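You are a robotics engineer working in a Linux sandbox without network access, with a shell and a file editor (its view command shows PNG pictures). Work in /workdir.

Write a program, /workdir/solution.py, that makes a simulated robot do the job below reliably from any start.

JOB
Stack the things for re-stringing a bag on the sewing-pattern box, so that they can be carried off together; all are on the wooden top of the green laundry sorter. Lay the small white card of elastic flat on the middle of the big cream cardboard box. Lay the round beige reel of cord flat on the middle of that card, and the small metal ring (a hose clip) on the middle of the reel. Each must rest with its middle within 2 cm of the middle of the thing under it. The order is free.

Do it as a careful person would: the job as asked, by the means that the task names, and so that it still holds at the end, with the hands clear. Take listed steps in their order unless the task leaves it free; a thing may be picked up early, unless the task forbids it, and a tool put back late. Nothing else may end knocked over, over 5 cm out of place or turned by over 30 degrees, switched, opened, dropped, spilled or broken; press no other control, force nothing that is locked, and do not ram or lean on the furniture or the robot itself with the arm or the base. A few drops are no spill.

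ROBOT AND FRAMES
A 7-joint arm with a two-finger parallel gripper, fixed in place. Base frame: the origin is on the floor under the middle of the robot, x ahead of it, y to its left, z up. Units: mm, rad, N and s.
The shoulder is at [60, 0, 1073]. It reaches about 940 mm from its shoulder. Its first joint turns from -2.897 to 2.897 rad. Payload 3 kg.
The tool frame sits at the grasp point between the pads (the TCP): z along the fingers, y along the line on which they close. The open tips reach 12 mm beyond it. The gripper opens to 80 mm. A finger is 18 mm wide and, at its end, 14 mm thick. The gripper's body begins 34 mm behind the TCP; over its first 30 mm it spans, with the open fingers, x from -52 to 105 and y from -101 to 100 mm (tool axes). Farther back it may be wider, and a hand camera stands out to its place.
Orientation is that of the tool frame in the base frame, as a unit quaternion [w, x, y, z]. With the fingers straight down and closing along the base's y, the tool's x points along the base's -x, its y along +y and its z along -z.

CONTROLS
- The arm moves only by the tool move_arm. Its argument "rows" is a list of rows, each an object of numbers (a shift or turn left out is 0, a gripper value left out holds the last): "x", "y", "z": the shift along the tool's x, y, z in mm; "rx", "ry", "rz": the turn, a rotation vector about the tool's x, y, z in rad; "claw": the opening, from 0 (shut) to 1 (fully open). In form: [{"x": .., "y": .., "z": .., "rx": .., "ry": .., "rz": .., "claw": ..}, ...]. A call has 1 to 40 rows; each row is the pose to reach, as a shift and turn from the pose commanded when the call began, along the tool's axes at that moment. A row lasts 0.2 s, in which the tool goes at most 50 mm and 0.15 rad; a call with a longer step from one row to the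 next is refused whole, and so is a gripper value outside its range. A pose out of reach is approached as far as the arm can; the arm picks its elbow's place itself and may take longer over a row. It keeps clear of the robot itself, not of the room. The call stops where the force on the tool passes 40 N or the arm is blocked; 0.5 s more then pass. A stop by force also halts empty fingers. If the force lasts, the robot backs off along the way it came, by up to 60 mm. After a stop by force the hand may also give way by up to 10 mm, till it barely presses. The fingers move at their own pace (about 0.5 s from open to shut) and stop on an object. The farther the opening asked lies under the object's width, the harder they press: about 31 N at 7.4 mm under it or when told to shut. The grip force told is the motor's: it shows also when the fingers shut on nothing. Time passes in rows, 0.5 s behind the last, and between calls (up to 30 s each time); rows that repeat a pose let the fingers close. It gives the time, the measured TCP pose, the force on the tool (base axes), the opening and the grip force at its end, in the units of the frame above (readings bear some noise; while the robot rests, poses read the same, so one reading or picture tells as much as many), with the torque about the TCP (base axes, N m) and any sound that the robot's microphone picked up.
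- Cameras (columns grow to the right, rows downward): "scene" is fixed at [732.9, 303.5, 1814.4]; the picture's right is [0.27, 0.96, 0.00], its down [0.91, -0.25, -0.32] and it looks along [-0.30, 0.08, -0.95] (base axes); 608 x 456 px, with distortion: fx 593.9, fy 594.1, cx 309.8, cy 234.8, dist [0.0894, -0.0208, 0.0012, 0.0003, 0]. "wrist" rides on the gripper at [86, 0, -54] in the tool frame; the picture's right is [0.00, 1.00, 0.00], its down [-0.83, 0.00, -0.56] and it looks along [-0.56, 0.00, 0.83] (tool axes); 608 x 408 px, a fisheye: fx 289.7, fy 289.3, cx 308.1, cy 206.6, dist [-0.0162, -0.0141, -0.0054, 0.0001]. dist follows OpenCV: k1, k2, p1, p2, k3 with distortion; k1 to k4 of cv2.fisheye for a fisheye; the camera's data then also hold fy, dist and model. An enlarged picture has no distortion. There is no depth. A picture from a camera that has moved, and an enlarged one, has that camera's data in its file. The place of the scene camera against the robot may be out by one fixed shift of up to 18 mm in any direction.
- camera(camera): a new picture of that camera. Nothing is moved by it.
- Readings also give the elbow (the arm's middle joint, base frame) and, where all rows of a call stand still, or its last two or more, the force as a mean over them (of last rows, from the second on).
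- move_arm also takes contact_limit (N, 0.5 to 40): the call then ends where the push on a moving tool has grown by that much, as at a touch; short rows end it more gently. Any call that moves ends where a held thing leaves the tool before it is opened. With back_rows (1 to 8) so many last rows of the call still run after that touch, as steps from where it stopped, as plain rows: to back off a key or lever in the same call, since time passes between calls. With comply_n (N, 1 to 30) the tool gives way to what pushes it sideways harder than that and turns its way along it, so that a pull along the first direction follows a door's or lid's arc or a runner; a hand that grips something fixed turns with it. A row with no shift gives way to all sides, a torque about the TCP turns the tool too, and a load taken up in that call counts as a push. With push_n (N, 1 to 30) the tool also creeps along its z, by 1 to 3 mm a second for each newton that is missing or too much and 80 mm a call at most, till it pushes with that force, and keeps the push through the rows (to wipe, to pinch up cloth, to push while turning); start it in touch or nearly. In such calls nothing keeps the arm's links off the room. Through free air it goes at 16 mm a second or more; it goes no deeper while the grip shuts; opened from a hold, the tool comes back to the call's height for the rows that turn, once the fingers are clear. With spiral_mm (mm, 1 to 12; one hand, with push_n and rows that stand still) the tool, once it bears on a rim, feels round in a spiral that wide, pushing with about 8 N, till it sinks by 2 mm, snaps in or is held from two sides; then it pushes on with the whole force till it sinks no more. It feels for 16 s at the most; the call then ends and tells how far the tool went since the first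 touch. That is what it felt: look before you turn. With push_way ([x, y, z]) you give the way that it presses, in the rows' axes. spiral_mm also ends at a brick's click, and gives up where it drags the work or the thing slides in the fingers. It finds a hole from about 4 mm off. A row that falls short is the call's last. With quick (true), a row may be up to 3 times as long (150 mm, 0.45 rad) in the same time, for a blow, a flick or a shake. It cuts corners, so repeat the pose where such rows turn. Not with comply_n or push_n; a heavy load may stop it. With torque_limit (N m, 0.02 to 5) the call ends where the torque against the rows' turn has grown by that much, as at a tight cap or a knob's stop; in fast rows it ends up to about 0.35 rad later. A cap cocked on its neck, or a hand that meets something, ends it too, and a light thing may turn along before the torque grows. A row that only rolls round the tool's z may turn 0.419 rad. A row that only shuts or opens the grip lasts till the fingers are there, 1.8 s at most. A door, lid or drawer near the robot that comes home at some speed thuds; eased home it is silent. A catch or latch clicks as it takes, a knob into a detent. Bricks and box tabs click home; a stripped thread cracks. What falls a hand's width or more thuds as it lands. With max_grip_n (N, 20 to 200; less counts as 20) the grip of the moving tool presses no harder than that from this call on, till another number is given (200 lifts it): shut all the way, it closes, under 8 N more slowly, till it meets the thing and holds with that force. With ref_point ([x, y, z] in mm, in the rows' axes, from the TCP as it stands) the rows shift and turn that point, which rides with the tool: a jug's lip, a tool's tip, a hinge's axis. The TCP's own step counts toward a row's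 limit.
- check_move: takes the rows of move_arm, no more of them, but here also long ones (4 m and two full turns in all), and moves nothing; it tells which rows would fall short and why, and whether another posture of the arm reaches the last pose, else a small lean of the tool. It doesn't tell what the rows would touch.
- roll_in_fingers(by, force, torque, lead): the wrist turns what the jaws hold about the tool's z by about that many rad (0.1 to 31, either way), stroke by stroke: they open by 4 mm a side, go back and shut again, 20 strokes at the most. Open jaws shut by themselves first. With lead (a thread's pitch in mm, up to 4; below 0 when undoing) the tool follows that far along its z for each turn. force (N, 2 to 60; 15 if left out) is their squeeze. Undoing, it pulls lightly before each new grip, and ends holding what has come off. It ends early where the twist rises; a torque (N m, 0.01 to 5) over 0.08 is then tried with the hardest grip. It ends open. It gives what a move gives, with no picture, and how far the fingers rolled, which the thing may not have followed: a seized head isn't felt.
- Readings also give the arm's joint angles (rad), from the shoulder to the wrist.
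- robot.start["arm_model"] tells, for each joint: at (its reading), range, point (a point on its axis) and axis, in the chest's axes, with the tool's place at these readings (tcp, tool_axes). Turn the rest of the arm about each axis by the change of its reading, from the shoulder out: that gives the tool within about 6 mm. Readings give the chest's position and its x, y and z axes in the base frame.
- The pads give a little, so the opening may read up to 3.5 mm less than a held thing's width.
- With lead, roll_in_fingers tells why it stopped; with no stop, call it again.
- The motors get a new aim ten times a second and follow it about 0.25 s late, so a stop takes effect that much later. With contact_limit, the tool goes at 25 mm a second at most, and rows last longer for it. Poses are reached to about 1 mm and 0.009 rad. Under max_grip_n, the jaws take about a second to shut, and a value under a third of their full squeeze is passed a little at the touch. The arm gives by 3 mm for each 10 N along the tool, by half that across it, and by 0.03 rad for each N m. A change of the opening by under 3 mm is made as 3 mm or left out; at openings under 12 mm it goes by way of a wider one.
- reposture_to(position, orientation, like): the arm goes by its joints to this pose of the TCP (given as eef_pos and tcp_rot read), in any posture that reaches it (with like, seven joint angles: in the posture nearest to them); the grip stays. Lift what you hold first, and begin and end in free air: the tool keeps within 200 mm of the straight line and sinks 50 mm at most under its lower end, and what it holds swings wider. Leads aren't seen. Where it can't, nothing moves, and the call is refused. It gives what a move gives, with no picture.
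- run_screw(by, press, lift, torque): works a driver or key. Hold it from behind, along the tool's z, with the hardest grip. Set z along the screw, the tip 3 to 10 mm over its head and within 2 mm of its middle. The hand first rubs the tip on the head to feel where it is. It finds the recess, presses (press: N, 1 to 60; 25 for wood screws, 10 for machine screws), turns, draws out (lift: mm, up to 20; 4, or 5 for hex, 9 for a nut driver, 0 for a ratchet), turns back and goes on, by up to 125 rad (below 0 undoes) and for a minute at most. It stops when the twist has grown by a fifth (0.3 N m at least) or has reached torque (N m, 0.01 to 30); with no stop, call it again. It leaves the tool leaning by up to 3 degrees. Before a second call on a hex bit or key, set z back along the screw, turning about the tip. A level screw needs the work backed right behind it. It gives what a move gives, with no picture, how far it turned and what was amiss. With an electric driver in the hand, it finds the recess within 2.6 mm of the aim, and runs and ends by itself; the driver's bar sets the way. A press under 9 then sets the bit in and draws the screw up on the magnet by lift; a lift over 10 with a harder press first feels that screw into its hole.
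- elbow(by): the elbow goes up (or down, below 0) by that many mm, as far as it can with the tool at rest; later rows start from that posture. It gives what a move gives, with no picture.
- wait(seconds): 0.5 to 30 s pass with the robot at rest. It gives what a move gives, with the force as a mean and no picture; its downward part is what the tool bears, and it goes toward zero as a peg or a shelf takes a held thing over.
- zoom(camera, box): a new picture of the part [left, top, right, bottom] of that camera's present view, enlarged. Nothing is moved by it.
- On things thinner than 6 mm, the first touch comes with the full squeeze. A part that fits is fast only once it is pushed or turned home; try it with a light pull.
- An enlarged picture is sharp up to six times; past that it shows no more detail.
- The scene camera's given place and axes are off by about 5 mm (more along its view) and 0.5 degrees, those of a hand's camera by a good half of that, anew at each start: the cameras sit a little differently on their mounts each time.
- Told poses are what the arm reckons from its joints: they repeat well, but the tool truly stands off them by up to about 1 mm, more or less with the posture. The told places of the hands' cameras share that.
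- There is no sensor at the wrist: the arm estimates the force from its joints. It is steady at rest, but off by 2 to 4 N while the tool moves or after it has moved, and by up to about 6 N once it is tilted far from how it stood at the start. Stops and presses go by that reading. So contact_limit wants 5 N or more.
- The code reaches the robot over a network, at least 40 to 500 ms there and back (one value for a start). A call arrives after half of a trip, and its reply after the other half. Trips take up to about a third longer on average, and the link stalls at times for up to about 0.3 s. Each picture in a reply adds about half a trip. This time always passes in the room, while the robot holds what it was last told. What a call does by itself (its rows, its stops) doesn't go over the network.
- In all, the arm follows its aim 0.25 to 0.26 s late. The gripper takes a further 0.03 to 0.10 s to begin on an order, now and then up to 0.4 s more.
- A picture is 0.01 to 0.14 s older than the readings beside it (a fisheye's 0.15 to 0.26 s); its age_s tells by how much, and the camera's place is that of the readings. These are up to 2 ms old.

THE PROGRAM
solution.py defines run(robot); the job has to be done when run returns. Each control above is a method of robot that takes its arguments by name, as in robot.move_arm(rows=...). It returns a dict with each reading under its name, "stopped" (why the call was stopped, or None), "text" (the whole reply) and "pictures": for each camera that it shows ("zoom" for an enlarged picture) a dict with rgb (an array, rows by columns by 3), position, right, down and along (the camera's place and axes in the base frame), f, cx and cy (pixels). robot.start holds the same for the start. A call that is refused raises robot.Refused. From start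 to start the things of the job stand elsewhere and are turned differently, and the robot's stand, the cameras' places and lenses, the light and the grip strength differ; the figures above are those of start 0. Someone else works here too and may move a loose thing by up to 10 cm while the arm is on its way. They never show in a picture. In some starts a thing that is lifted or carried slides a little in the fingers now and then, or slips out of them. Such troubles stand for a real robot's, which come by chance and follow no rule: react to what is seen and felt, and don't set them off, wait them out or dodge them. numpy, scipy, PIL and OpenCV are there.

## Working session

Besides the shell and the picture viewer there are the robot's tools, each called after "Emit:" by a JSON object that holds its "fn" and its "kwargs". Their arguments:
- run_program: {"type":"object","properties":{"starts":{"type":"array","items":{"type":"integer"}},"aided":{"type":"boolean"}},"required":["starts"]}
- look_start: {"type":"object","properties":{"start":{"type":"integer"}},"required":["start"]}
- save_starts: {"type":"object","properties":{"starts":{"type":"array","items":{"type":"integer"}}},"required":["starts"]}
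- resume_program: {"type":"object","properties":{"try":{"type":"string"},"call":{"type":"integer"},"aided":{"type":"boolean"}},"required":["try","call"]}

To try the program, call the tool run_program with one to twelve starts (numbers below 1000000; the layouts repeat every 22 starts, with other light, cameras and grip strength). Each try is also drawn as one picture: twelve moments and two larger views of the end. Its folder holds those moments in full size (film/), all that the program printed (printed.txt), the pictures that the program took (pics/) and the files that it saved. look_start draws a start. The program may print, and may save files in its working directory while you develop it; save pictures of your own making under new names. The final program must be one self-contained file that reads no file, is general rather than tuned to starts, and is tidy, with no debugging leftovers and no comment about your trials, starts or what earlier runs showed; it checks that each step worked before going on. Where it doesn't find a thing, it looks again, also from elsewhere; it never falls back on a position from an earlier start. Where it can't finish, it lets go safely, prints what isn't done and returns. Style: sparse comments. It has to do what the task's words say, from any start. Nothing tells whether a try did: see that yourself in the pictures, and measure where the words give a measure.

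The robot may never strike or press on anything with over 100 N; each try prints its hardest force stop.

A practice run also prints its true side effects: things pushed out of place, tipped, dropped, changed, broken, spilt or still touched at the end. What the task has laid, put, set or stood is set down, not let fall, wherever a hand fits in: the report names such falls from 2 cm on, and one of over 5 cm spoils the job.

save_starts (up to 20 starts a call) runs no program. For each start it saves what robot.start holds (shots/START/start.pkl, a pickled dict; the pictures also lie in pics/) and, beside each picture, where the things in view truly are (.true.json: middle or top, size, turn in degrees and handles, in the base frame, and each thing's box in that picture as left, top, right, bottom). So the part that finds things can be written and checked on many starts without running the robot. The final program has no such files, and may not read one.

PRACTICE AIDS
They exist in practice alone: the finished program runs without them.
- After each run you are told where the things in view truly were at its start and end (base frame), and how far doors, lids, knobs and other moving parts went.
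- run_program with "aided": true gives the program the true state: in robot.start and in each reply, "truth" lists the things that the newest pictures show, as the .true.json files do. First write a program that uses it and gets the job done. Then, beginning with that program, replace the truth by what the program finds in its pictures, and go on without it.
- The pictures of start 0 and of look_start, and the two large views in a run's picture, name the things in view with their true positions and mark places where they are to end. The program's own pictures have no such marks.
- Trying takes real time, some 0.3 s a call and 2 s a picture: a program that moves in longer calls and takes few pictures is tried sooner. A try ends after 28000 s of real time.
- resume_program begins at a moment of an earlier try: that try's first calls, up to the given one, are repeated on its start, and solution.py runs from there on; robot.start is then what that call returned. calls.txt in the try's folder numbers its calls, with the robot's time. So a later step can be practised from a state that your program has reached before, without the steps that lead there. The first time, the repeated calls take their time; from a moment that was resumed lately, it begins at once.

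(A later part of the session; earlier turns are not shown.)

View /workdir/pics/m_scene0.png

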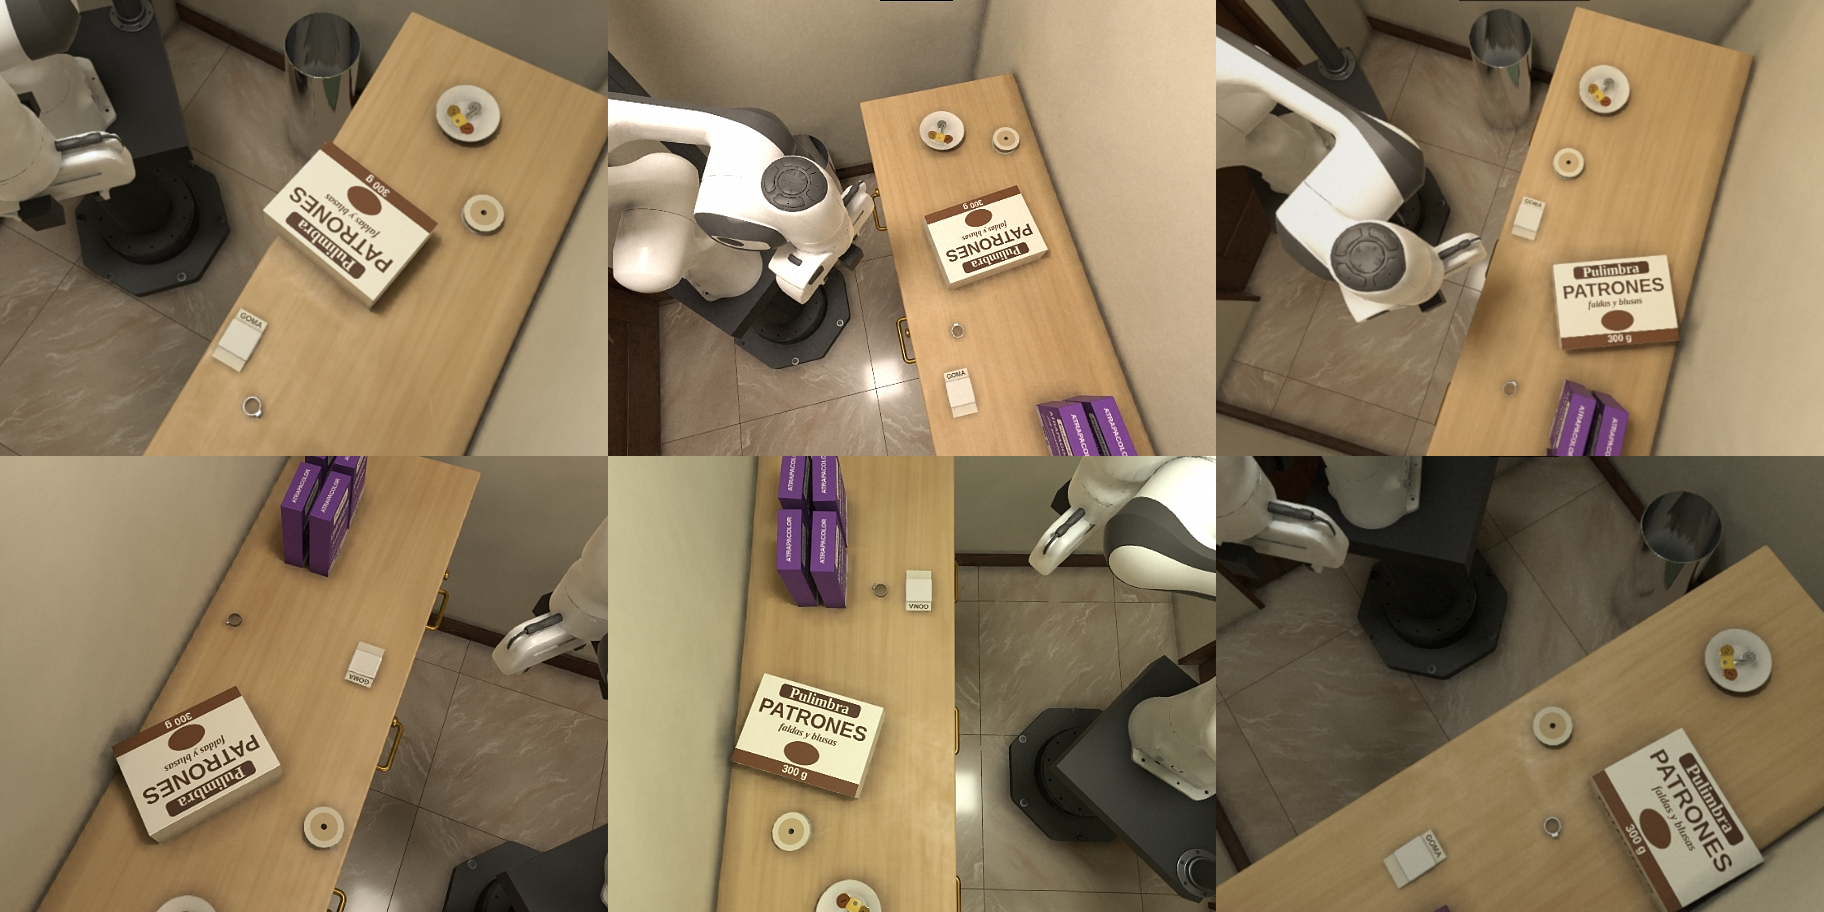

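View /workdir/pics/m_scene1.png

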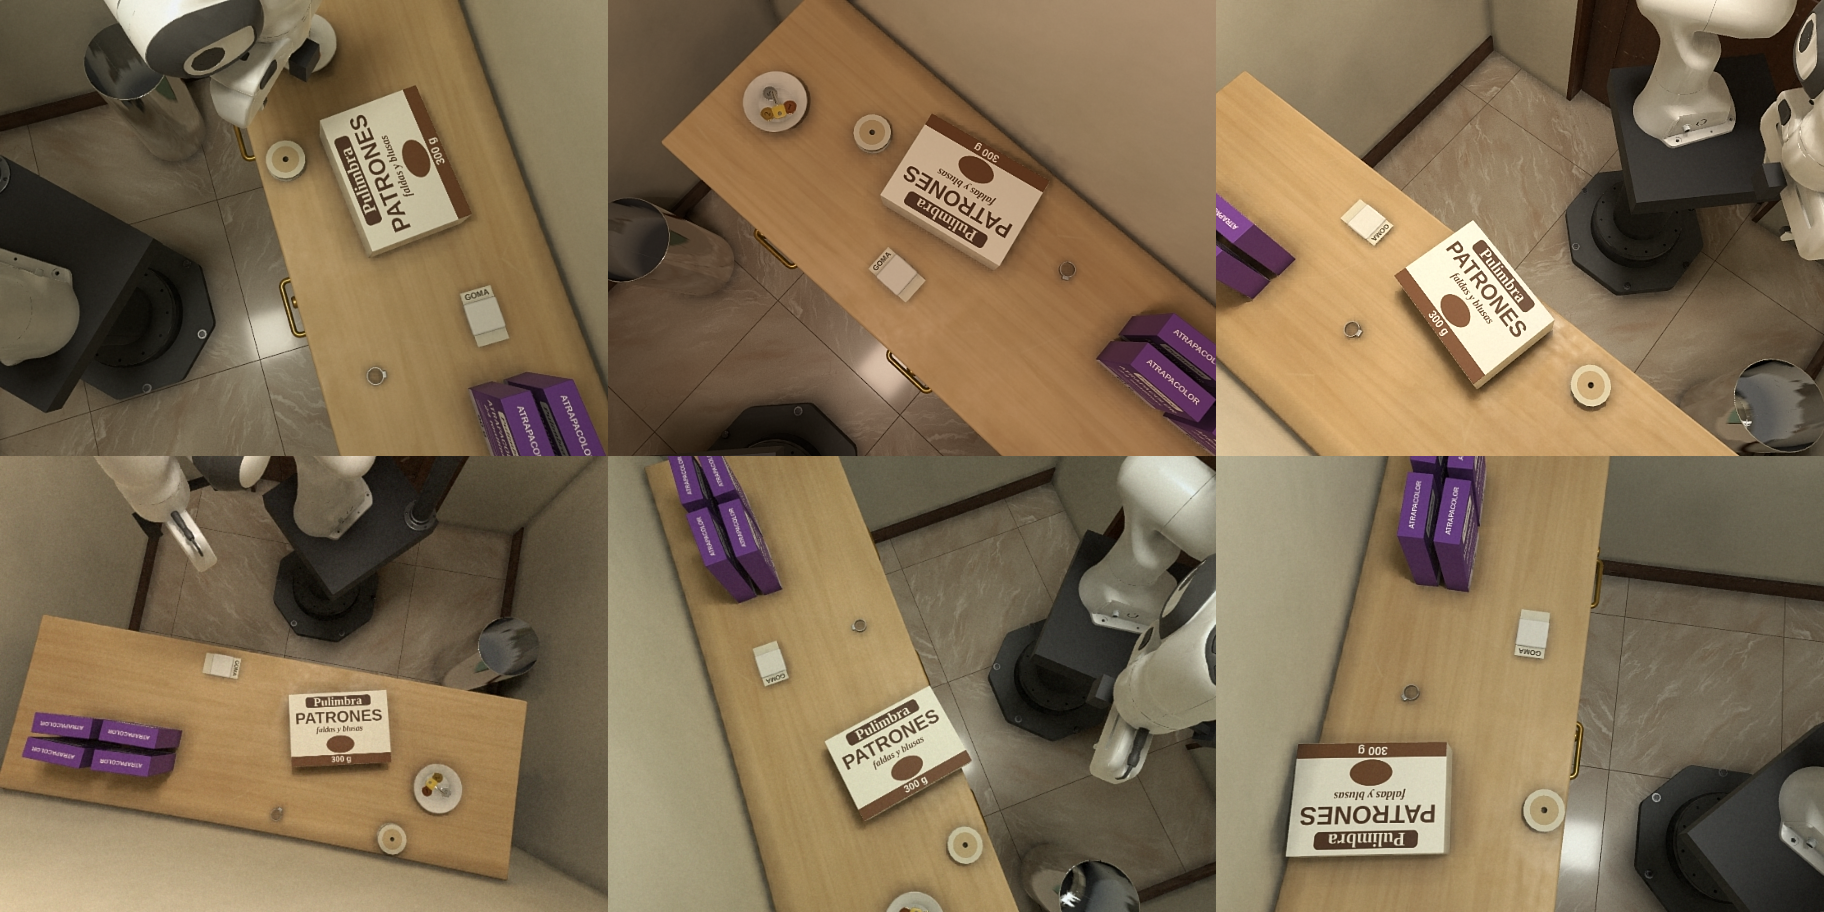

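View /workdir/pics/m_wrist0.png

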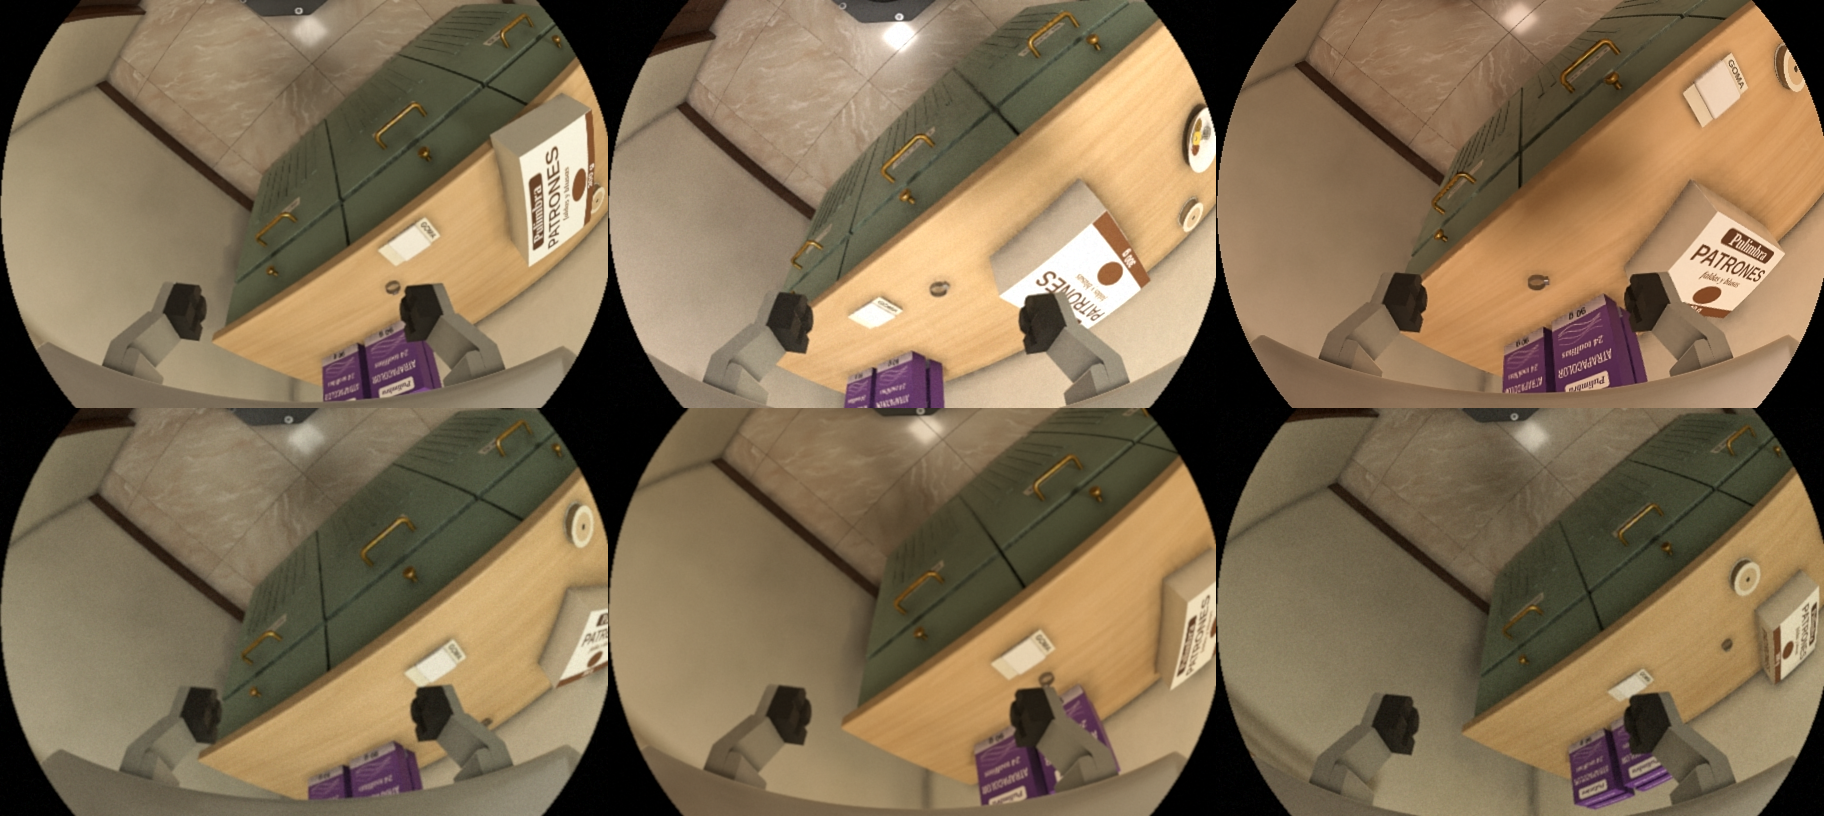

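```bash
cd /workdir; python3 -c "
import pickle
for i in range(12):
    d=pickle.load(open(f'shots/{i}/start.pkl','rb'))
    w=d['pictures']['wrist']
    print(i,d['eef_pos'],d['tcp_rot'],d['chest position'],d['joint angles'],w['f'],w['cx'],w['position'],d['arm_model']['point'][0])
"
cat > solution.py <<'E'
import numpy as np, pickle, time
from scipy.spatial.transform import Rotation as Rot

def run(robot):
    s=robot.start
    T={t['name']:t for t in s['truth']}
    print(s['truth'])
    log=[]
    c=s['pictures']['scene']
    for n,h in [('elastic card',50),('cord reel',50),('large hose clip',50),('pattern box',120)]:
        d=np.array(T[n]['centre'])-c['position']
        u=c['cx']+c['f']*(d@c['right'])/(d@c['along']); v=c['cy']+c['f']*(d@c['down'])/(d@c['along'])
        r=robot.zoom(camera='scene',box=[int(u-h),int(v-h*.75),int(u+h),int(v+h*.75)])
        print(r['text'], r.keys(), {k:v for k,v in r['pictures']['zoom'].items() if k!='rgb'}, r['pictures']['zoom']['rgb'].shape)
    st={'p':np.array(s['eef_pos']),'R':Rot.from_quat(s['tcp_rot'],scalar_first=True)}
    def go(p,R,**k):
        d=st['R'].inv().apply(np.array(p)-st['p']); rv=(st['R'].inv()*R).as_rotvec()
        n=int(max(np.linalg.norm(d)/45,np.linalg.norm(rv)/.14))+1
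        rows=[dict(zip(['x','y','z','rx','ry','rz'],map(float,np.r_[d,rv]*(i+1)/n))) for i in range(n)]
        print(robot.check_move(rows=rows))
        r=robot.move_arm(rows=rows,**k); st['p']=np.array(p,float); st['R']=R
        print(r['text'],r.keys(),r['pictures'].keys())
        return r
    R=Rot.from_euler('z',45,degrees=True)*Rot.from_quat([0,0,1,0],scalar_first=True)
    for n in ['elastic card','large hose clip','cord reel']:
        p=np.array(T[n]['centre'])
        go([p[0],p[1],1080],R)
        go([p[0],p[1],960],R)
        r=robot.camera(camera='wrist'); print(r['text'])
        r=robot.zoom(camera='wrist',box=[208,120,408,270]);print({k:v for k,v in r['pictures']['zoom'].items() if k!='rgb'}, r['pictures']['zoom']['rgb'].shape)
        go([p[0],p[1],1080],R)
    print(robot.check_move(rows=[{'x':-100,'z':150}]))
E
```

```text
0 [402.4, 81.9, 1120.4] [0.0, 0.0, 1.0, 0.0] [-0.0, 0.0, 1073.0] [0.197, -0.651, 0.031, 2.553, 0.019, 1.239, 0.216] 289.7 308.1 [ 316.2   83.1 1173.8] [60.0, 0.0, 0.0]
1 [371.7, 111.5, 1094.8] [0.0, 0.0, 1.0, -0.001] [0.0, -0.1, 1073.0] [0.576, -0.728, -0.202, 2.656, -0.145, 1.206, 0.475] 289.7 308.1 [ 286.9  111.1 1148.4] [60.0, 0.0, 0.0]
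2 [478.4, 192.7, 1085.3] [0.001, 0.0, 1.0, 0.0] [-0.0, 0.2, 1073.1] [0.414, -0.272, 0.017, 2.33, 0.005, 1.08, 0.428] 289.7 308.1 [ 392.7  191.7 1138.7] [60.0, 0.0, 0.0]
3 [392.0, 122.3, 1086.0] [0.0, 0.0, 1.0, 0.0] [-0.1, -0.0, 1073.1] [0.361, -0.625, -0.007, 2.623, -0.003, 1.143, 0.358] 289.7 308.1 [ 306.6  121.9 1139.7] [60.0, 0.0, 0.0]
4 [425.4, 34.0, 1101.3] [-0.001, 0.0, 1.0, 0.0] [0.1, 0.1, 1073.1] [0.084, -0.588, 0.009, 2.559, 0.005, 1.173, 0.089] 289.7 308.1 [ 340.4   33.7 1154.9] [60.0, 0.0, 0.0]
5 [402.4, 81.6, 1173.4] [0.0, 0.0, 1.0, 0.0] [0.1, -0.2, 1073.0] [0.195, -0.661, 0.03, 2.424, 0.017, 1.377, 0.215] 289.7 308.1 [ 317.1   81.6 1226.9] [60.0, 0.0, 0.0]
6 [308.0, 467.6, 1108.5] [0.0, 0.0, 1.0, 0.0] [-0.0, -0.1, 1073.1] [1.051, -0.08, 0.031, 2.066, 0.003, 1.157, 1.08] 289.7 308.1 [ 221.2  467.2 1162.2] [60.0, 0.0, 0.0]
7 [485.2, 83.7, 1126.3] [-0.001, -0.001, 1.0, -0.001] [0.1, 0.1, 1073.1] [0.18, -0.384, 0.014, 2.328, 0.005, 1.199, 0.188] 289.7 308.1 [ 399.3   82.5 1180.1] [60.0, 0.0, 0.0]
8 [74.0, 396.8, 1115.5] [-0.001, 0.0, 1.0, 0.001] [-0.1, 0.1, 1073.0] [1.206, -0.52, 0.288, 2.45, 0.154, 1.196, 1.401] 289.7 308.1 [ -12.6  397.4 1169.5] [60.0, 0.0, 0.0]
9 [418.1, 84.3, 1173.7] [0.0, 0.0, 1.0, 0.0] [0.0, 0.2, 1072.8] [0.168, -0.607, 0.051, 2.386, 0.03, 1.363, 0.202] 289.7 308.1 [ 332.9   84.3 1227.7] [60.0, 0.0, 0.0]
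10 [69.5, 412.8, 1144.6] [0.0, 0.001, 1.0, 0.0] [-0.0, 0.1, 1073.0] [1.201, -0.48, 0.297, 2.342, 0.143, 1.265, 1.424] 289.7 308.1 [ -17.9  413.6 1198.2] [60.0, 0.0, 0.0]
11 [97.5, 425.0, 1142.1] [0.0, -0.001, 1.0, -0.001] [0.1, 0.1, 1072.9] [1.232, -0.422, 0.218, 2.311, 0.094, 1.248, 1.4] 289.7 308.1 [  12.2  425.3 1195.7] [60.0, 0.0, 0.0]
```

Emit:
{"fn": "run_program", "kwargs": {"starts": [5], "aided": true}}

```text
start 5: the program ran to its end; ended at 16 s after 29 calls; force stops 0; side effects: none; picture: runs/002_start5/film.png
truly, at the start (base frame, mm): elastic card middle [728.0, 288.0, 873.0], turned 45.0 degrees; pattern box middle [587.0, 660.0, 903.0], turned 40.0 degrees; cord reel middle [481.0, 455.0, 878.0], turned 96.0 degrees; large hose clip middle [636.0, 487.0, 872.0], turned 27.0 degrees
truly, at the end (base frame, mm): elastic card middle [728.0, 288.0, 873.0], turned 45.0 degrees; pattern box middle [587.0, 660.0, 903.0], turned 40.0 degrees; cord reel middle [481.0, 455.0, 878.0], turned 96.0 degrees; large hose clip middle [636.0, 487.0, 872.0], turned 27.0 degrees; sorter middle drawer middle [584.0, 442.0, 751.0], slid to 0.0 (shut 0.0, open 257.0); coin middle [329.0, 726.0, 877.0], turned 155.0 degrees; coin middle [291.0, 716.0, 877.0], turned 75.0 degrees; door key middle [308.0, 732.0, 880.0], turned 105.0 degrees; trinket dish middle [308.0, 732.0, 880.0], turned 75.0 degrees; colour catcher box middle [836.0, 327.0, 948.0], turned -45.0 degrees; coin middle [296.0, 752.0, 879.0], turned 114.0 degrees; colour catcher box middle [877.0, 366.0, 948.0], turned -43.0 degrees; sorter left drawer middle [319.0, 706.0, 751.0], slid to 0.0 (shut 0.0, open 257.0)
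truly, parts that move: sorter right drawer slides from 0 (shut) to 257 (open) mm: 0 at the start, 0 to 0 on the way, 0 at the end; sorter middle drawer slides from 0 (shut) to 257 (open) mm: 0 at the start, 0 to 0 on the way, 0 at the end; sorter left drawer slides from 0 (shut) to 257 (open) mm: 0 at the start, 0 to 0 on the way, 0 at the end
 -0.059, 1.161, 0.079]
elbow: [169.0, 98.0, 1365.1]
joints allow a turn about the tool's z of: [1.92, -3.84]
chest position: [0.2, -0.1, 1073.0]
chest axes: [[1.0, 0.0, -0.0001], [0.0, 1.0, -0.0001], [0.0001, 0.0001, 1.0]] dict_keys(['stopped', 'text', 'time', 'eef_pos', 'tcp_rot', 'ft_force', 'moment', 'opening', 'gripper_force', 'joint angles', 'elbow', "joints allow a turn about the tool's z of", 'chest position', 'chest axes', 'truth', 'pictures']) dict_keys([])
{'stopped': None, 'text': 'every row is in reach', 'every row is in reach': '', 'truth': [{'name': 'elastic card', 'centre': [728.0, 288.0, 873.0], 'size': [53.0, 85.0, 10.0], 'yaw': 45.0, 'tilt': 0, 'foot_top_z': [868.0, 878.0]}, {'name': 'pattern box', 'centre': [587.0, 660.0, 903.0], 'size': [220.0, 160.0, 70.0], 'yaw': 40.0, 'tilt': 0, 'foot_top_z': [868.0, 938.0]}, {'name': 'cord reel', 'centre': [481.0, 455.0, 878.0], 'size': [64.0, 64.0, 20.0], 'yaw': 96.0, 'tilt': 0, 'foot_top_z': [868.0, 888.0]}, {'name': 'large hose clip', 'centre': [636.0, 487.0, 872.0], 'size': [28.0, 28.0, 9.0], 'yaw': 27.0, 'tilt': 0, 'foot_top_z': [868.0, 877.0]}, {'name': 'sorter middle drawer', 'centre': [584.0, 442.0, 751.0], 'handles': [[483.0, 342.0, 767.0]], 'moves': 'slides', 'axis': [-0.71, -0.71, 0.0], 'now': 0.0, 'shut_open': [0.0, 257.0]}, {'name': 'coin', 'centre': [329.0, 726.0, 877.0], 'size': [24.0, 24.0, 2.0], 'yaw': 155.0, 'tilt': 0, 'foot_top_z': [876.0, 878.0]}, {'name':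 'coin', 'centre': [291.0, 716.0, 877.0], 'size': [24.0, 24.0, 2.0], 'yaw': 75.0, 'tilt': 0, 'foot_top_z': [876.0, 878.0]}, {'name': 'door key', 'centre': [308.0, 732.0, 880.0], 'size': [50.0, 23.0, 2.0], 'yaw': 105.0, 'tilt': 3, 'foot_top_z': [877.0, 882.0]}, {'name': 'trinket dish', 'centre': [308.0, 732.0, 880.0], 'size': [110.0, 110.0, 24.0], 'yaw': 75.0, 'tilt': 0, 'foot_top_z': [868.0, 892.0]}, {'name': 'colour catcher box', 'centre': [836.0, 327.0, 948.0], 'size': [110.0, 40.0, 160.0], 'yaw': -45.0, 'tilt': 0, 'foot_top_z': [868.0, 1028.0]}, {'name': 'coin', 'centre': [296.0, 752.0, 879.0], 'size': [24.0, 24.0, 2.0], 'yaw': 114.0, 'tilt': 9, 'foot_top_z': [876.0, 882.0]}, {'name': 'colour catcher box', 'centre': [877.0, 366.0, 948.0], 'size': [110.0, 40.0, 160.0], 'yaw': -43.0, 'tilt': 0, 'foot_top_z': [868.0, 1028.0]}, {'name': 'sorter left drawer', 'centre': [319.0, 706.0, 751.0], 'handles': [[219.0, 606.0, 767.0]], 'moves': 'slides', 'axis': [-0.71, -0.71, 0.0], 'now': 0.0, 'shut_open': [0.0, 257.0]}], 'pictures': {}}
```

```bash
cd /workdir; ls -R runs/002_start5; cut -c1-400 runs/002_start5/printed.txt | head -40; cat runs/002_start5/calls.txt | cut -c1-200 | head -12
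cat > mont.py <<'E'
import sys,cv2,numpy as np
def mont(ims,out,cols=3,w=608):
    ims=[cv2.imread(i) if isinstance(i,str) else i for i in ims]
    ims=[cv2.cvtColor(i,cv2.COLOR_GRAY2BGR) if i.ndim==2 else i for i in ims]
    ims=[cv2.resize(i,(w,int(i.shape[0]*w/i.shape[1])),interpolation=cv2.INTER_AREA if w<i.shape[1] else cv2.INTER_CUBIC) for i in ims]
    h=max(i.shape[0] for i in ims)
    ims=[np.pad(i,((0,h-i.shape[0]),(0,0),(0,0))) for i in ims]
    while len(ims)%cols: ims.append(ims[0]*0)
    cv2.imwrite(out,np.vstack([np.hstack(ims[i:i+cols]) for i in range(0,len(ims),cols)]))
if __name__=='__main__':
    mont(sys.argv[4:],sys.argv[1],int(sys.argv[2]),int(sys.argv[3]))
E
python3 mont.py pics/a.png 4 480 runs/002_start5/pics/*.png
```

```text
runs/002_start5:
calls.txt
film
film.png
pics
printed.txt
solution.py

runs/002_start5/film:
00_0s.png
01_0s.png
02_6s.png
03_6s.png
04_6s.png
05_6s.png
06_11s.png
07_11s.png
08_11s.png
09_11s.png
10_16s.png
11_16s.png

runs/002_start5/pics:
000_scene.json
000_scene.png
000_wrist.json
000_wrist.png
001_zoom.json
001_zoom.png
002_zoom.json
002_zoom.png
003_zoom.json
003_zoom.png
004_zoom.json
004_zoom.png
009_wrist.json
009_wrist.png
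010_zoom.json
010_zoom.png
018_wrist.json
018_wrist.png
019_zoom.json
019_zoom.png
027_wrist.json
027_wrist.png
028_zoom.json
028_zoom.png
[{'name': 'elastic card', 'centre': [728.0, 288.0, 873.0], 'size': [53.0, 85.0, 10.0], 'yaw': 45.0, 'tilt': 0, 'foot_top_z': [868.0, 878.0]}, {'name': 'pattern box', 'centre': [587.0, 660.0, 903.0], 'size': [220.0, 160.0, 70.0], 'yaw': 40.0, 'tilt': 0, 'foot_top_z': [868.0, 938.0]}, {'name': 'cord reel', 'centre': [481.0, 455.0, 878.0], 'size': [64.0, 64.0, 20.0], 'yaw': 96.0, 'tilt': 0, 'foot_top
6.14 times; it has an f, cx and cy of its own dict_keys(['stopped', 'text', '6.14 times; it has an f, cx and cy of its own', 'truth', 'pictures']) {'position': array([ 684. ,  469.2, 1869.4]), 'right': array([-0.2096,  0.9778,  0.    ]), 'down': array([ 0.9442,  0.2024, -0.2597]), 'along': array([-0.2539, -0.0544, -0.9657]), 'f': 3763.0, 'cx': 1031.4, 'cy': -790.0, 'age_s': 0.066} (454, 608, 3)
6.07 times; it has an f, cx and cy of its own dict_keys(['stopped', 'text', '6.07 times; it has an f, cx and cy of its own', 'truth', 'pictures']) {'position': array([ 684. ,  469.2, 1869.4]), 'right': array([-0.2096,  0.9778,  0.    ]), 'down': array([ 0.9442,  0.2024, -0.2597]), 'along': array([-0.2539, -0.0544, -0.9657]), 'f': 3721.8, 'cx': 199.7, 'cy': -1.1, 'age_s': 0.1} (454, 608, 3)
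6.10 times; it has an f, cx and cy of its own dict_keys(['stopped', 'text', '6.10 times; it has an f, cx and cy of its own', 'truth', 'pictures']) {'position': array([ 684. ,  469.2, 1869.4]), 'right': array([-0.2096,  0.9778,  0.    ]), 'down': array([ 0.9442,  0.2024, -0.2597]), 'along': array([-0.2539, -0.0544, -0.9657]), 'f': 3742.2, 'cx': 199.4, 'cy': -601.4, 'age_s': 0.086} (454, 608, 3)
2.55 times; it has an f, cx and cy of its own dict_keys(['stopped', 'text', '2.55 times; it has an f, cx and cy of its own', 'truth', 'pictures']) {'position': array([ 684. ,  469.2, 1869.4]), 'right': array([-0.2096,  0.9778,  0.    ]), 'down': array([ 0.9442,  0.2024, -0.2597]), 'along': array([-0.2539, -0.0544, -0.9657]), 'f': 1565.3, 'cx': -31.1, 'cy': -93.4, 'age_s': 0.052} (454, 608, 3)
{'stopped': None, 'text': 'every row is in reach', 'every row is in reach': '', 'truth': [{'name': 'elastic card', 'centre': [728.0, 288.0, 873.0], 'size': [53.0, 85.0, 10.0], 'yaw': 45.0, 'tilt': 0, 'foot_top_z': [868.0, 878.0]}, {'name': 'pattern box', 'centre': [587.0, 660.0, 903.0], 'size': [220.0, 160.0, 70.0], 'yaw': 40.0, 'tilt': 0, 'foot_top_z': [868.0, 938.0]}, {'name': 'cord reel', 'cent
time: 2.9
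eef_pos: [727.8, 288.4, 1081.0]
tcp_rot: [0.0, -0.383, 0.924, 0.0]
ft_force: [-0.7, 1.1, 0.4]
moment: [-0.15, -0.05, -0.13]
opening: 79.9
gripper_force: 0.1
joint angles: [0.328, 0.604, 0.12, 1.18, -0.07, 1.363, -0.344]
elbow: [291.0, 89.0, 1287.0]
joints allow a turn about the tool's z of: [2.618, -3.491]
chest position: [-0.1, -0.3, 1073.0]
chest axes: [[1.0, 0.0, 0.0001], [0.0, 1.0, 0.0001], [-0.0001, -0.0001, 1.0]] dict_keys(['stopped', 'text', 'time', 'eef_pos', 'tcp_rot', 'ft_force', 'moment', 'opening', 'gripper_force', 'joint angles', 'elbow', "joints allow a turn about the tool's z of", 'chest position', 'chest axes', 'truth', 'pictures']) dict_keys([])
{'stopped': None, 'text': 'every row is in reach', 'every row is in reach': '', 'truth': [{'name': 'elastic card', 'centre': [728.0, 288.0, 873.0], 'size': [53.0, 85.0, 10.0], 'yaw': 45.0, 'tilt': 0, 'foot_top_z': [868.0, 878.0]}, {'name': 'pattern box', 'centre': [587.0, 660.0, 903.0], 'size': [220.0, 160.0, 70.0], 'yaw': 40.0, 'tilt': 0, 'foot_top_z': [868.0, 938.0]}, {'name': 'cord reel', 'cent
time: 4.2
eef_pos: [727.8, 288.6, 959.9]
tcp_rot: [0.0, -0.383, 0.924, -0.001]
ft_force: [-1.2, 0.1, -0.5]
moment: [-0.05, -0.21, 0.07]
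opening: 79.9
gripper_force: 0.0
joint angles: [0.323, 0.67, 0.115, 1.381, -0.082, 1.094, -0.335]
elbow: [303.9, 91.8, 1269.9]
joints allow a turn about the tool's z of: [2.618, -3.491]
chest position: [0.1, -0.2, 1073.0]
chest axes: [[1.0, 0.0, 0.0], [0.0, 1.0, 0.0], [0.0, 0.0, 1.0]] dict_keys(['stopped', 'text', 'time', 'eef_pos', 'tcp_rot', 'ft_force', 'moment', 'opening', 'gripper_force', 'joint angles', 'elbow', "joints allow a turn about the tool's z of", 'chest position', 'chest axes', 'truth', 'pictures']) dict_keys([])
taken
{'position': array([ 667.5,  227.9, 1013.6]), 'right': array([-0.7065,  0.7077, -0.0015]), 'down': array([0.5847, 0.5851, 0.562 ]), 'along': array([ 0.3985,  0.3962, -0.8272]), 'f': 814.7, 'cx': 304.0, 'cy': 340.8, 'age_s': 0.247} (608, 608, 3)
{'stopped': None, 'text': 'every row is in reach', 'every row is in reach': '', 'truth': [{'name': 'elastic card', 'centre': [728.0, 288.0, 873.0], 'size': [53.0, 85.0, 10.0], 'yaw': 45.0, 'tilt': 0, 'foot_top_z': [868.0, 878.0]}, {'name': 'pattern box', 'centre': [587.0, 660.0, 903.0], 'size': [220.0, 160.0, 70.0], 'yaw': 40.0, 'tilt': 0, 'foot_top_z': [868.0, 938.0]}, {'name': 'cord reel', 'cent
time: 5.7
eef_pos: [727.2, 288.1, 1079.3]
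tcp_rot: [0.0, -0.383, 0.924, 0.0]
ft_force: [-0.5, 1.3, -0.9]
moment: [-0.29, -0.14, -0.01]
opening: 79.9
1 0.1 s zoom
2 0.2 s zoom
3 0.3 s zoom
4 0.4 s zoom
5 0.5 s check_move
6 2.9 s move_arm
7 2.9 s check_move
8 4.2 s move_arm
9 4.3 s camera
10 4.4 s zoom
11 4.5 s check_move
12 5.7 s move_arm
```

View /workdir/pics/a.png

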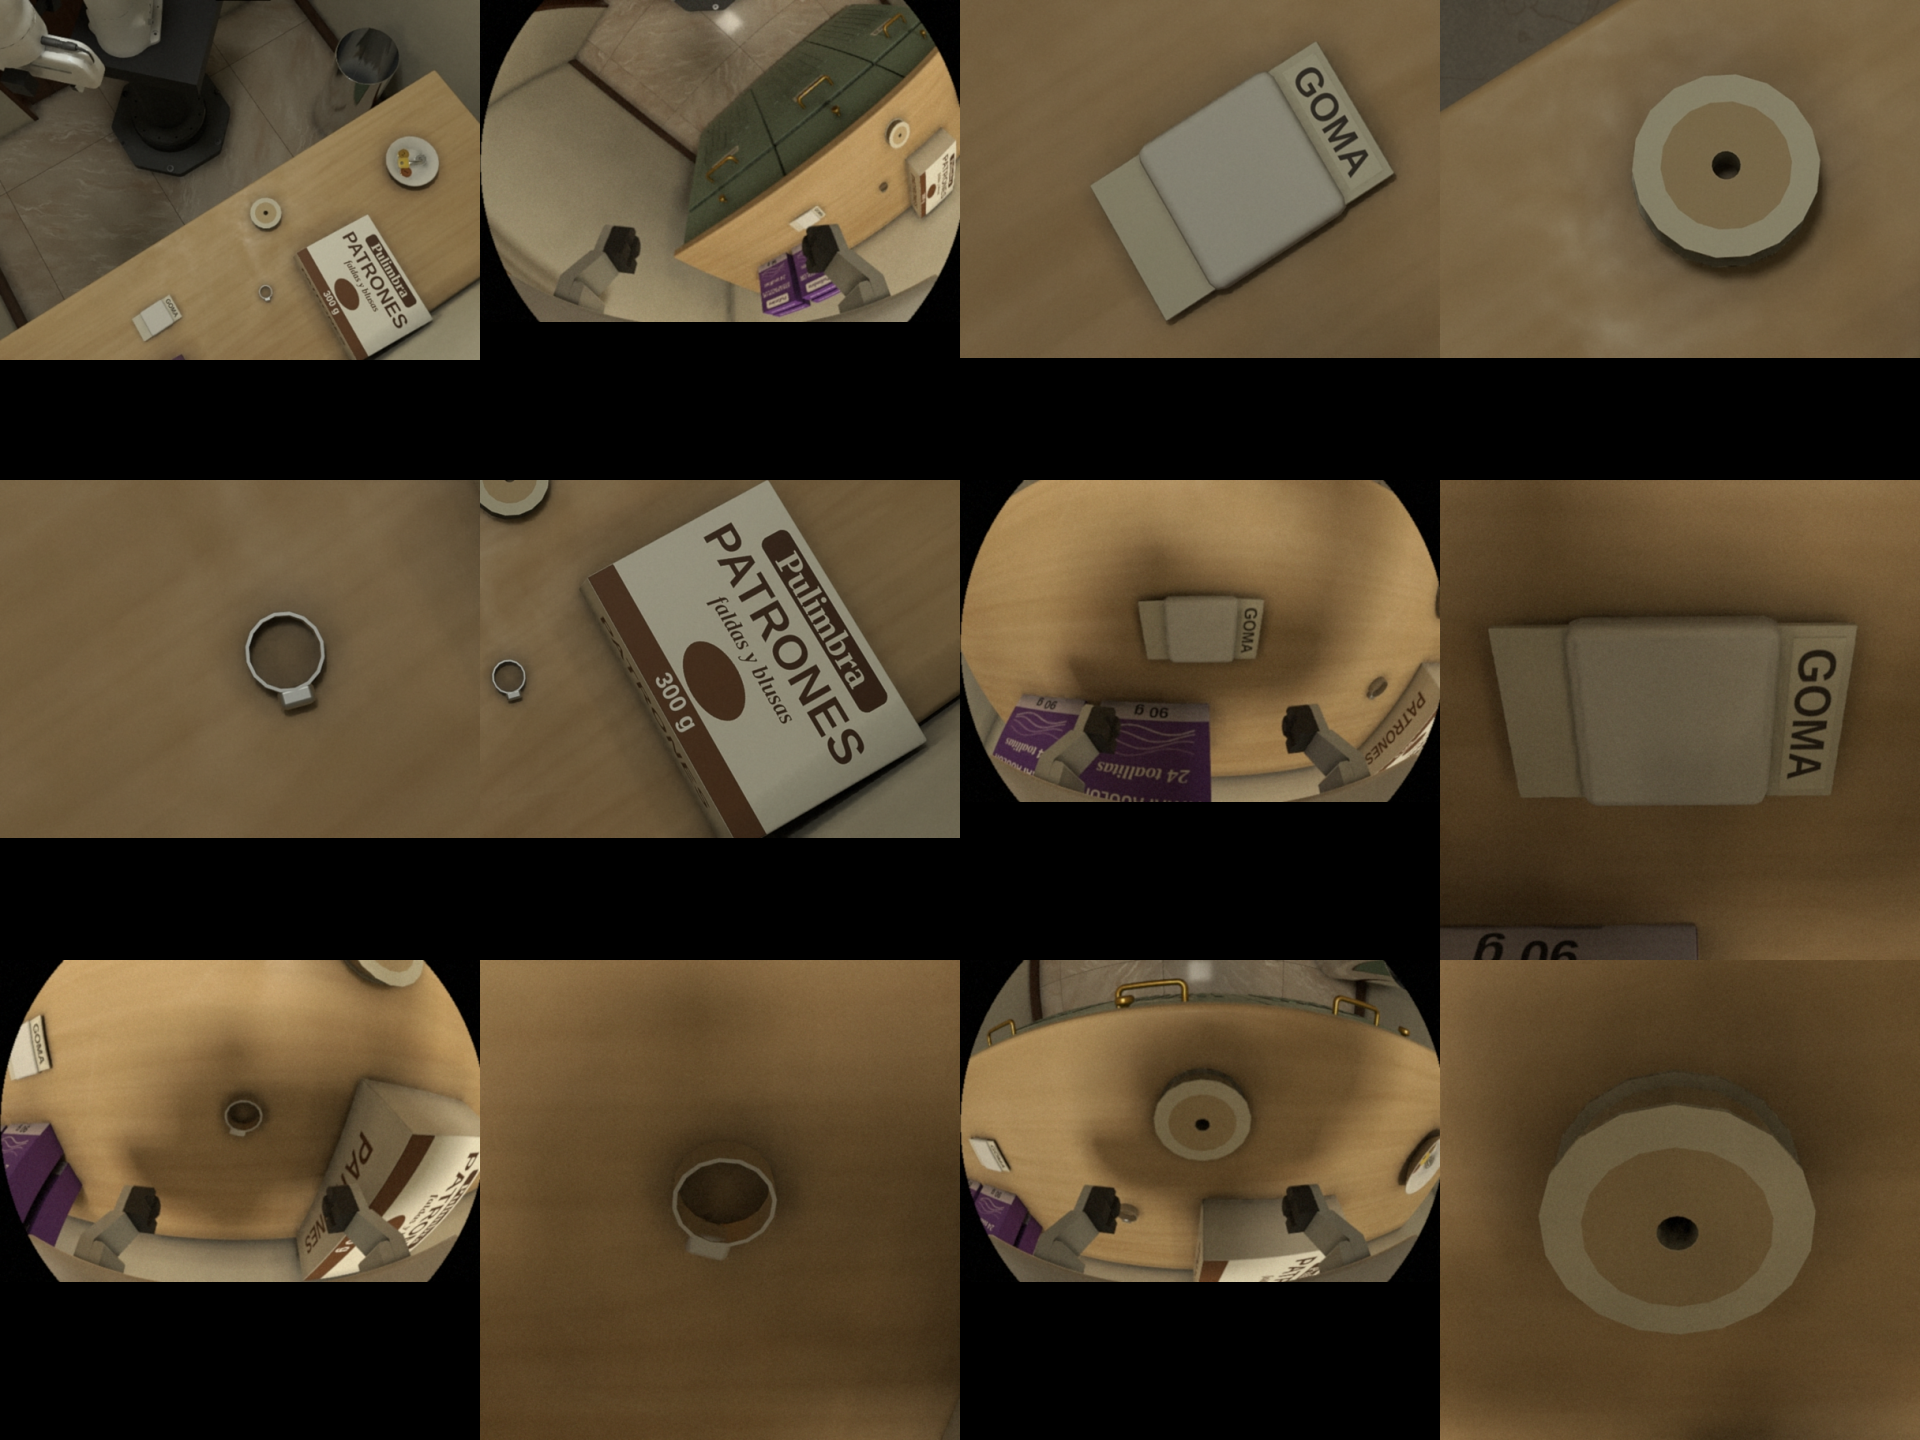

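```bash
cd /workdir; cat > solution.py <<'E'
import numpy as np, pickle, time
from scipy.spatial.transform import Rotation as Rot

def run(robot):
    s=robot.start
    st={'p':np.array(s['eef_pos']),'R':Rot.from_quat(s['tcp_rot'],scalar_first=True)}
    def go(p,R,**k):
        d=st['R'].inv().apply(np.array(p)-st['p']); rv=(st['R'].inv()*R).as_rotvec()
        n=int(max(np.linalg.norm(d)/45,np.linalg.norm(rv)/.14))+1
        rows=[dict(zip(['x','y','z','rx','ry','rz'],map(float,np.r_[d,rv]*(i+1)/n))) for i in range(n)]
        print(robot.check_move(rows=rows)['text'])
        r=robot.move_arm(rows=rows+rows[-1:]*2,**k); st['p']=np.array(p,float); st['R']=R
        print(r['stopped'],r['eef_pos'],r['joint angles'])
        return r
    out=[]
    D=Rot.from_quat([0,0,1,0],scalar_first=True)
    H=Rot.from_euler('z',40,degrees=True)*Rot.from_euler('y',-80,degrees=True)*D
    c=s['pictures']['scene']
    p=np.array([570,440,1250.])
    for R in [H,H*Rot.from_euler('z',-90,degrees=True),H*Rot.from_euler('z',-179,degrees=True),H*Rot.from_euler('z',-90,degrees=True),Rot.from_euler('z',40,degrees=True)*Rot.from_euler('y',-130,degrees=True)*D]:
        r=go(p,R)
        d=p-R.apply([0,0,90])-c['position']
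        u=c['cx']+c['f']*(d@c['right'])/(d@c['along']); v=c['cy']+c['f']*(d@c['down'])/(d@c['along'])
        h=150
        z=robot.zoom(camera='scene',box=[int(u-h),int(v-h),int(u+h),int(v+h)])
        out.append((r['eef_pos'],r['tcp_rot'],z['pictures']['zoom']))
    pickle.dump(out,open('hand.pkl','wb'))
    print(robot.check_move(rows=[{'z':100},{'z':600}]))
E
```

```text
(no output)
```

Emit:
{"fn": "run_program", "kwargs": {"starts": [5]}}

```text
start 5: the program ran to its end; ended at 15 s after 16 calls; force stops 0; side effects: none; picture: runs/003_start5/film.png
truly, at the start (base frame, mm): elastic card middle [728.0, 288.0, 873.0], turned 45.0 degrees; pattern box middle [587.0, 660.0, 903.0], turned 40.0 degrees; cord reel middle [481.0, 455.0, 878.0], turned 96.0 degrees; large hose clip middle [636.0, 487.0, 872.0], turned 27.0 degrees
truly, at the end (base frame, mm): elastic card middle [728.0, 288.0, 873.0], turned 45.0 degrees; pattern box middle [587.0, 660.0, 903.0], turned 40.0 degrees; cord reel middle [481.0, 455.0, 878.0], turned 96.0 degrees; large hose clip middle [636.0, 487.0, 872.0], turned 27.0 degrees; colour catcher box middle [836.0, 327.0, 948.0], turned -45.0 degrees; colour catcher box middle [877.0, 366.0, 948.0], turned -43.0 degrees
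every row is in reach
None [569.8, 439.3, 1249.9] [0.206, 0.091, 0.559, 2.187, 0.147, -0.527, -0.166]
every row is in reach
None [569.9, 440.4, 1250.2] [0.393, 0.084, 0.361, 2.185, 0.122, -0.524, -1.698]
every row is in reach
None [569.8, 439.9, 1250.2] [0.546, 0.079, 0.19, 2.189, 0.077, -0.522, -3.201]
every row is in reach
None [569.9, 440.7, 1250.1] [0.403, 0.082, 0.344, 2.185, 0.098, -0.522, -1.674]
would fall short: row 2, 3, 4, 5, 6, 7, 8, 9, 10, 11, 12, 13 (row 2: joint 6 at its end (1 is at the shoulder); short by 2.0 mm and 0.14 rad; another posture of the arm reaches the last pose)
None [570.9, 440.1, 1252.5] [-0.073, 0.133, 0.819, 2.183, 0.01, -0.565, -1.557]
{'stopped': None, 'text': 'would fall short: row 2 (row 2: the arm is stretched; short by 341.0 mm and 0.0 rad; no clear posture reaches the last pose from here)', 'would fall short': 'row 2 (row 2: the arm is stretched; short by 341.0 mm and 0.0 rad; no clear posture reaches the last pose from here)', 'pictures': {}}
```

```bash
cd /workdir; cat > hand.py <<'E'
import pickle,numpy as np,cv2
from scipy.spatial.transform import Rotation as Rot
from mont import mont
o=pickle.load(open('runs/003_start5/hand.pkl','rb'))
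ims=[]
for k,ax in [(0,1),(1,0),(2,1)]:
    p,q,c=o[k];R=Rot.from_quat(q,scalar_first=True)
    S=2
    a,z=np.meshgrid(np.arange(-150,150,1/S),np.arange(-300,30,1/S))
    P=np.zeros(a.shape+(3,));P[...,ax]=a;P[...,2]=z
    d=R.apply(P.reshape(-1,3)).reshape(P.shape)+p-c['position']
    u=c['cx']+c['f']*(d@c['right'])/(d@c['along']); v=c['cy']+c['f']*(d@c['down'])/(d@c['along'])
    im=cv2.remap(c['rgb'][...,::-1].copy(),u.astype('f4'),v.astype('f4'),cv2.INTER_CUBIC)
    im=(255*(im/255)**.65).astype('u1')
    print(R.inv().apply(c['position']-p))
    g=im.copy()
    for t in range(-150,150,50): cv2.line(g,((t+150)*S,0),((t+150)*S,700),(0,255,0),1); cv2.putText(g,str(t),((t+150)*S,12),0,.45,(0,255,255))
    for t in range(-300,30,50): cv2.line(g,(0,(t+300)*S),(700,(t+300)*S),(0,255,0),1); cv2.putText(g,str(t),(0,(t+300)*S),0,.45,(0,255,255))
    ims.append(cv2.addWeighted(im,.4,g,.6,0))
mont(ims,'pics/a.png',3,600)
E
python3 hand.py
```

```text
[-628.44832519  -52.5957233    -1.51408437]
[  53.00113869 -628.04528101   -2.6256997 ]
[628.9469032   41.57070003  -2.53768624]
```

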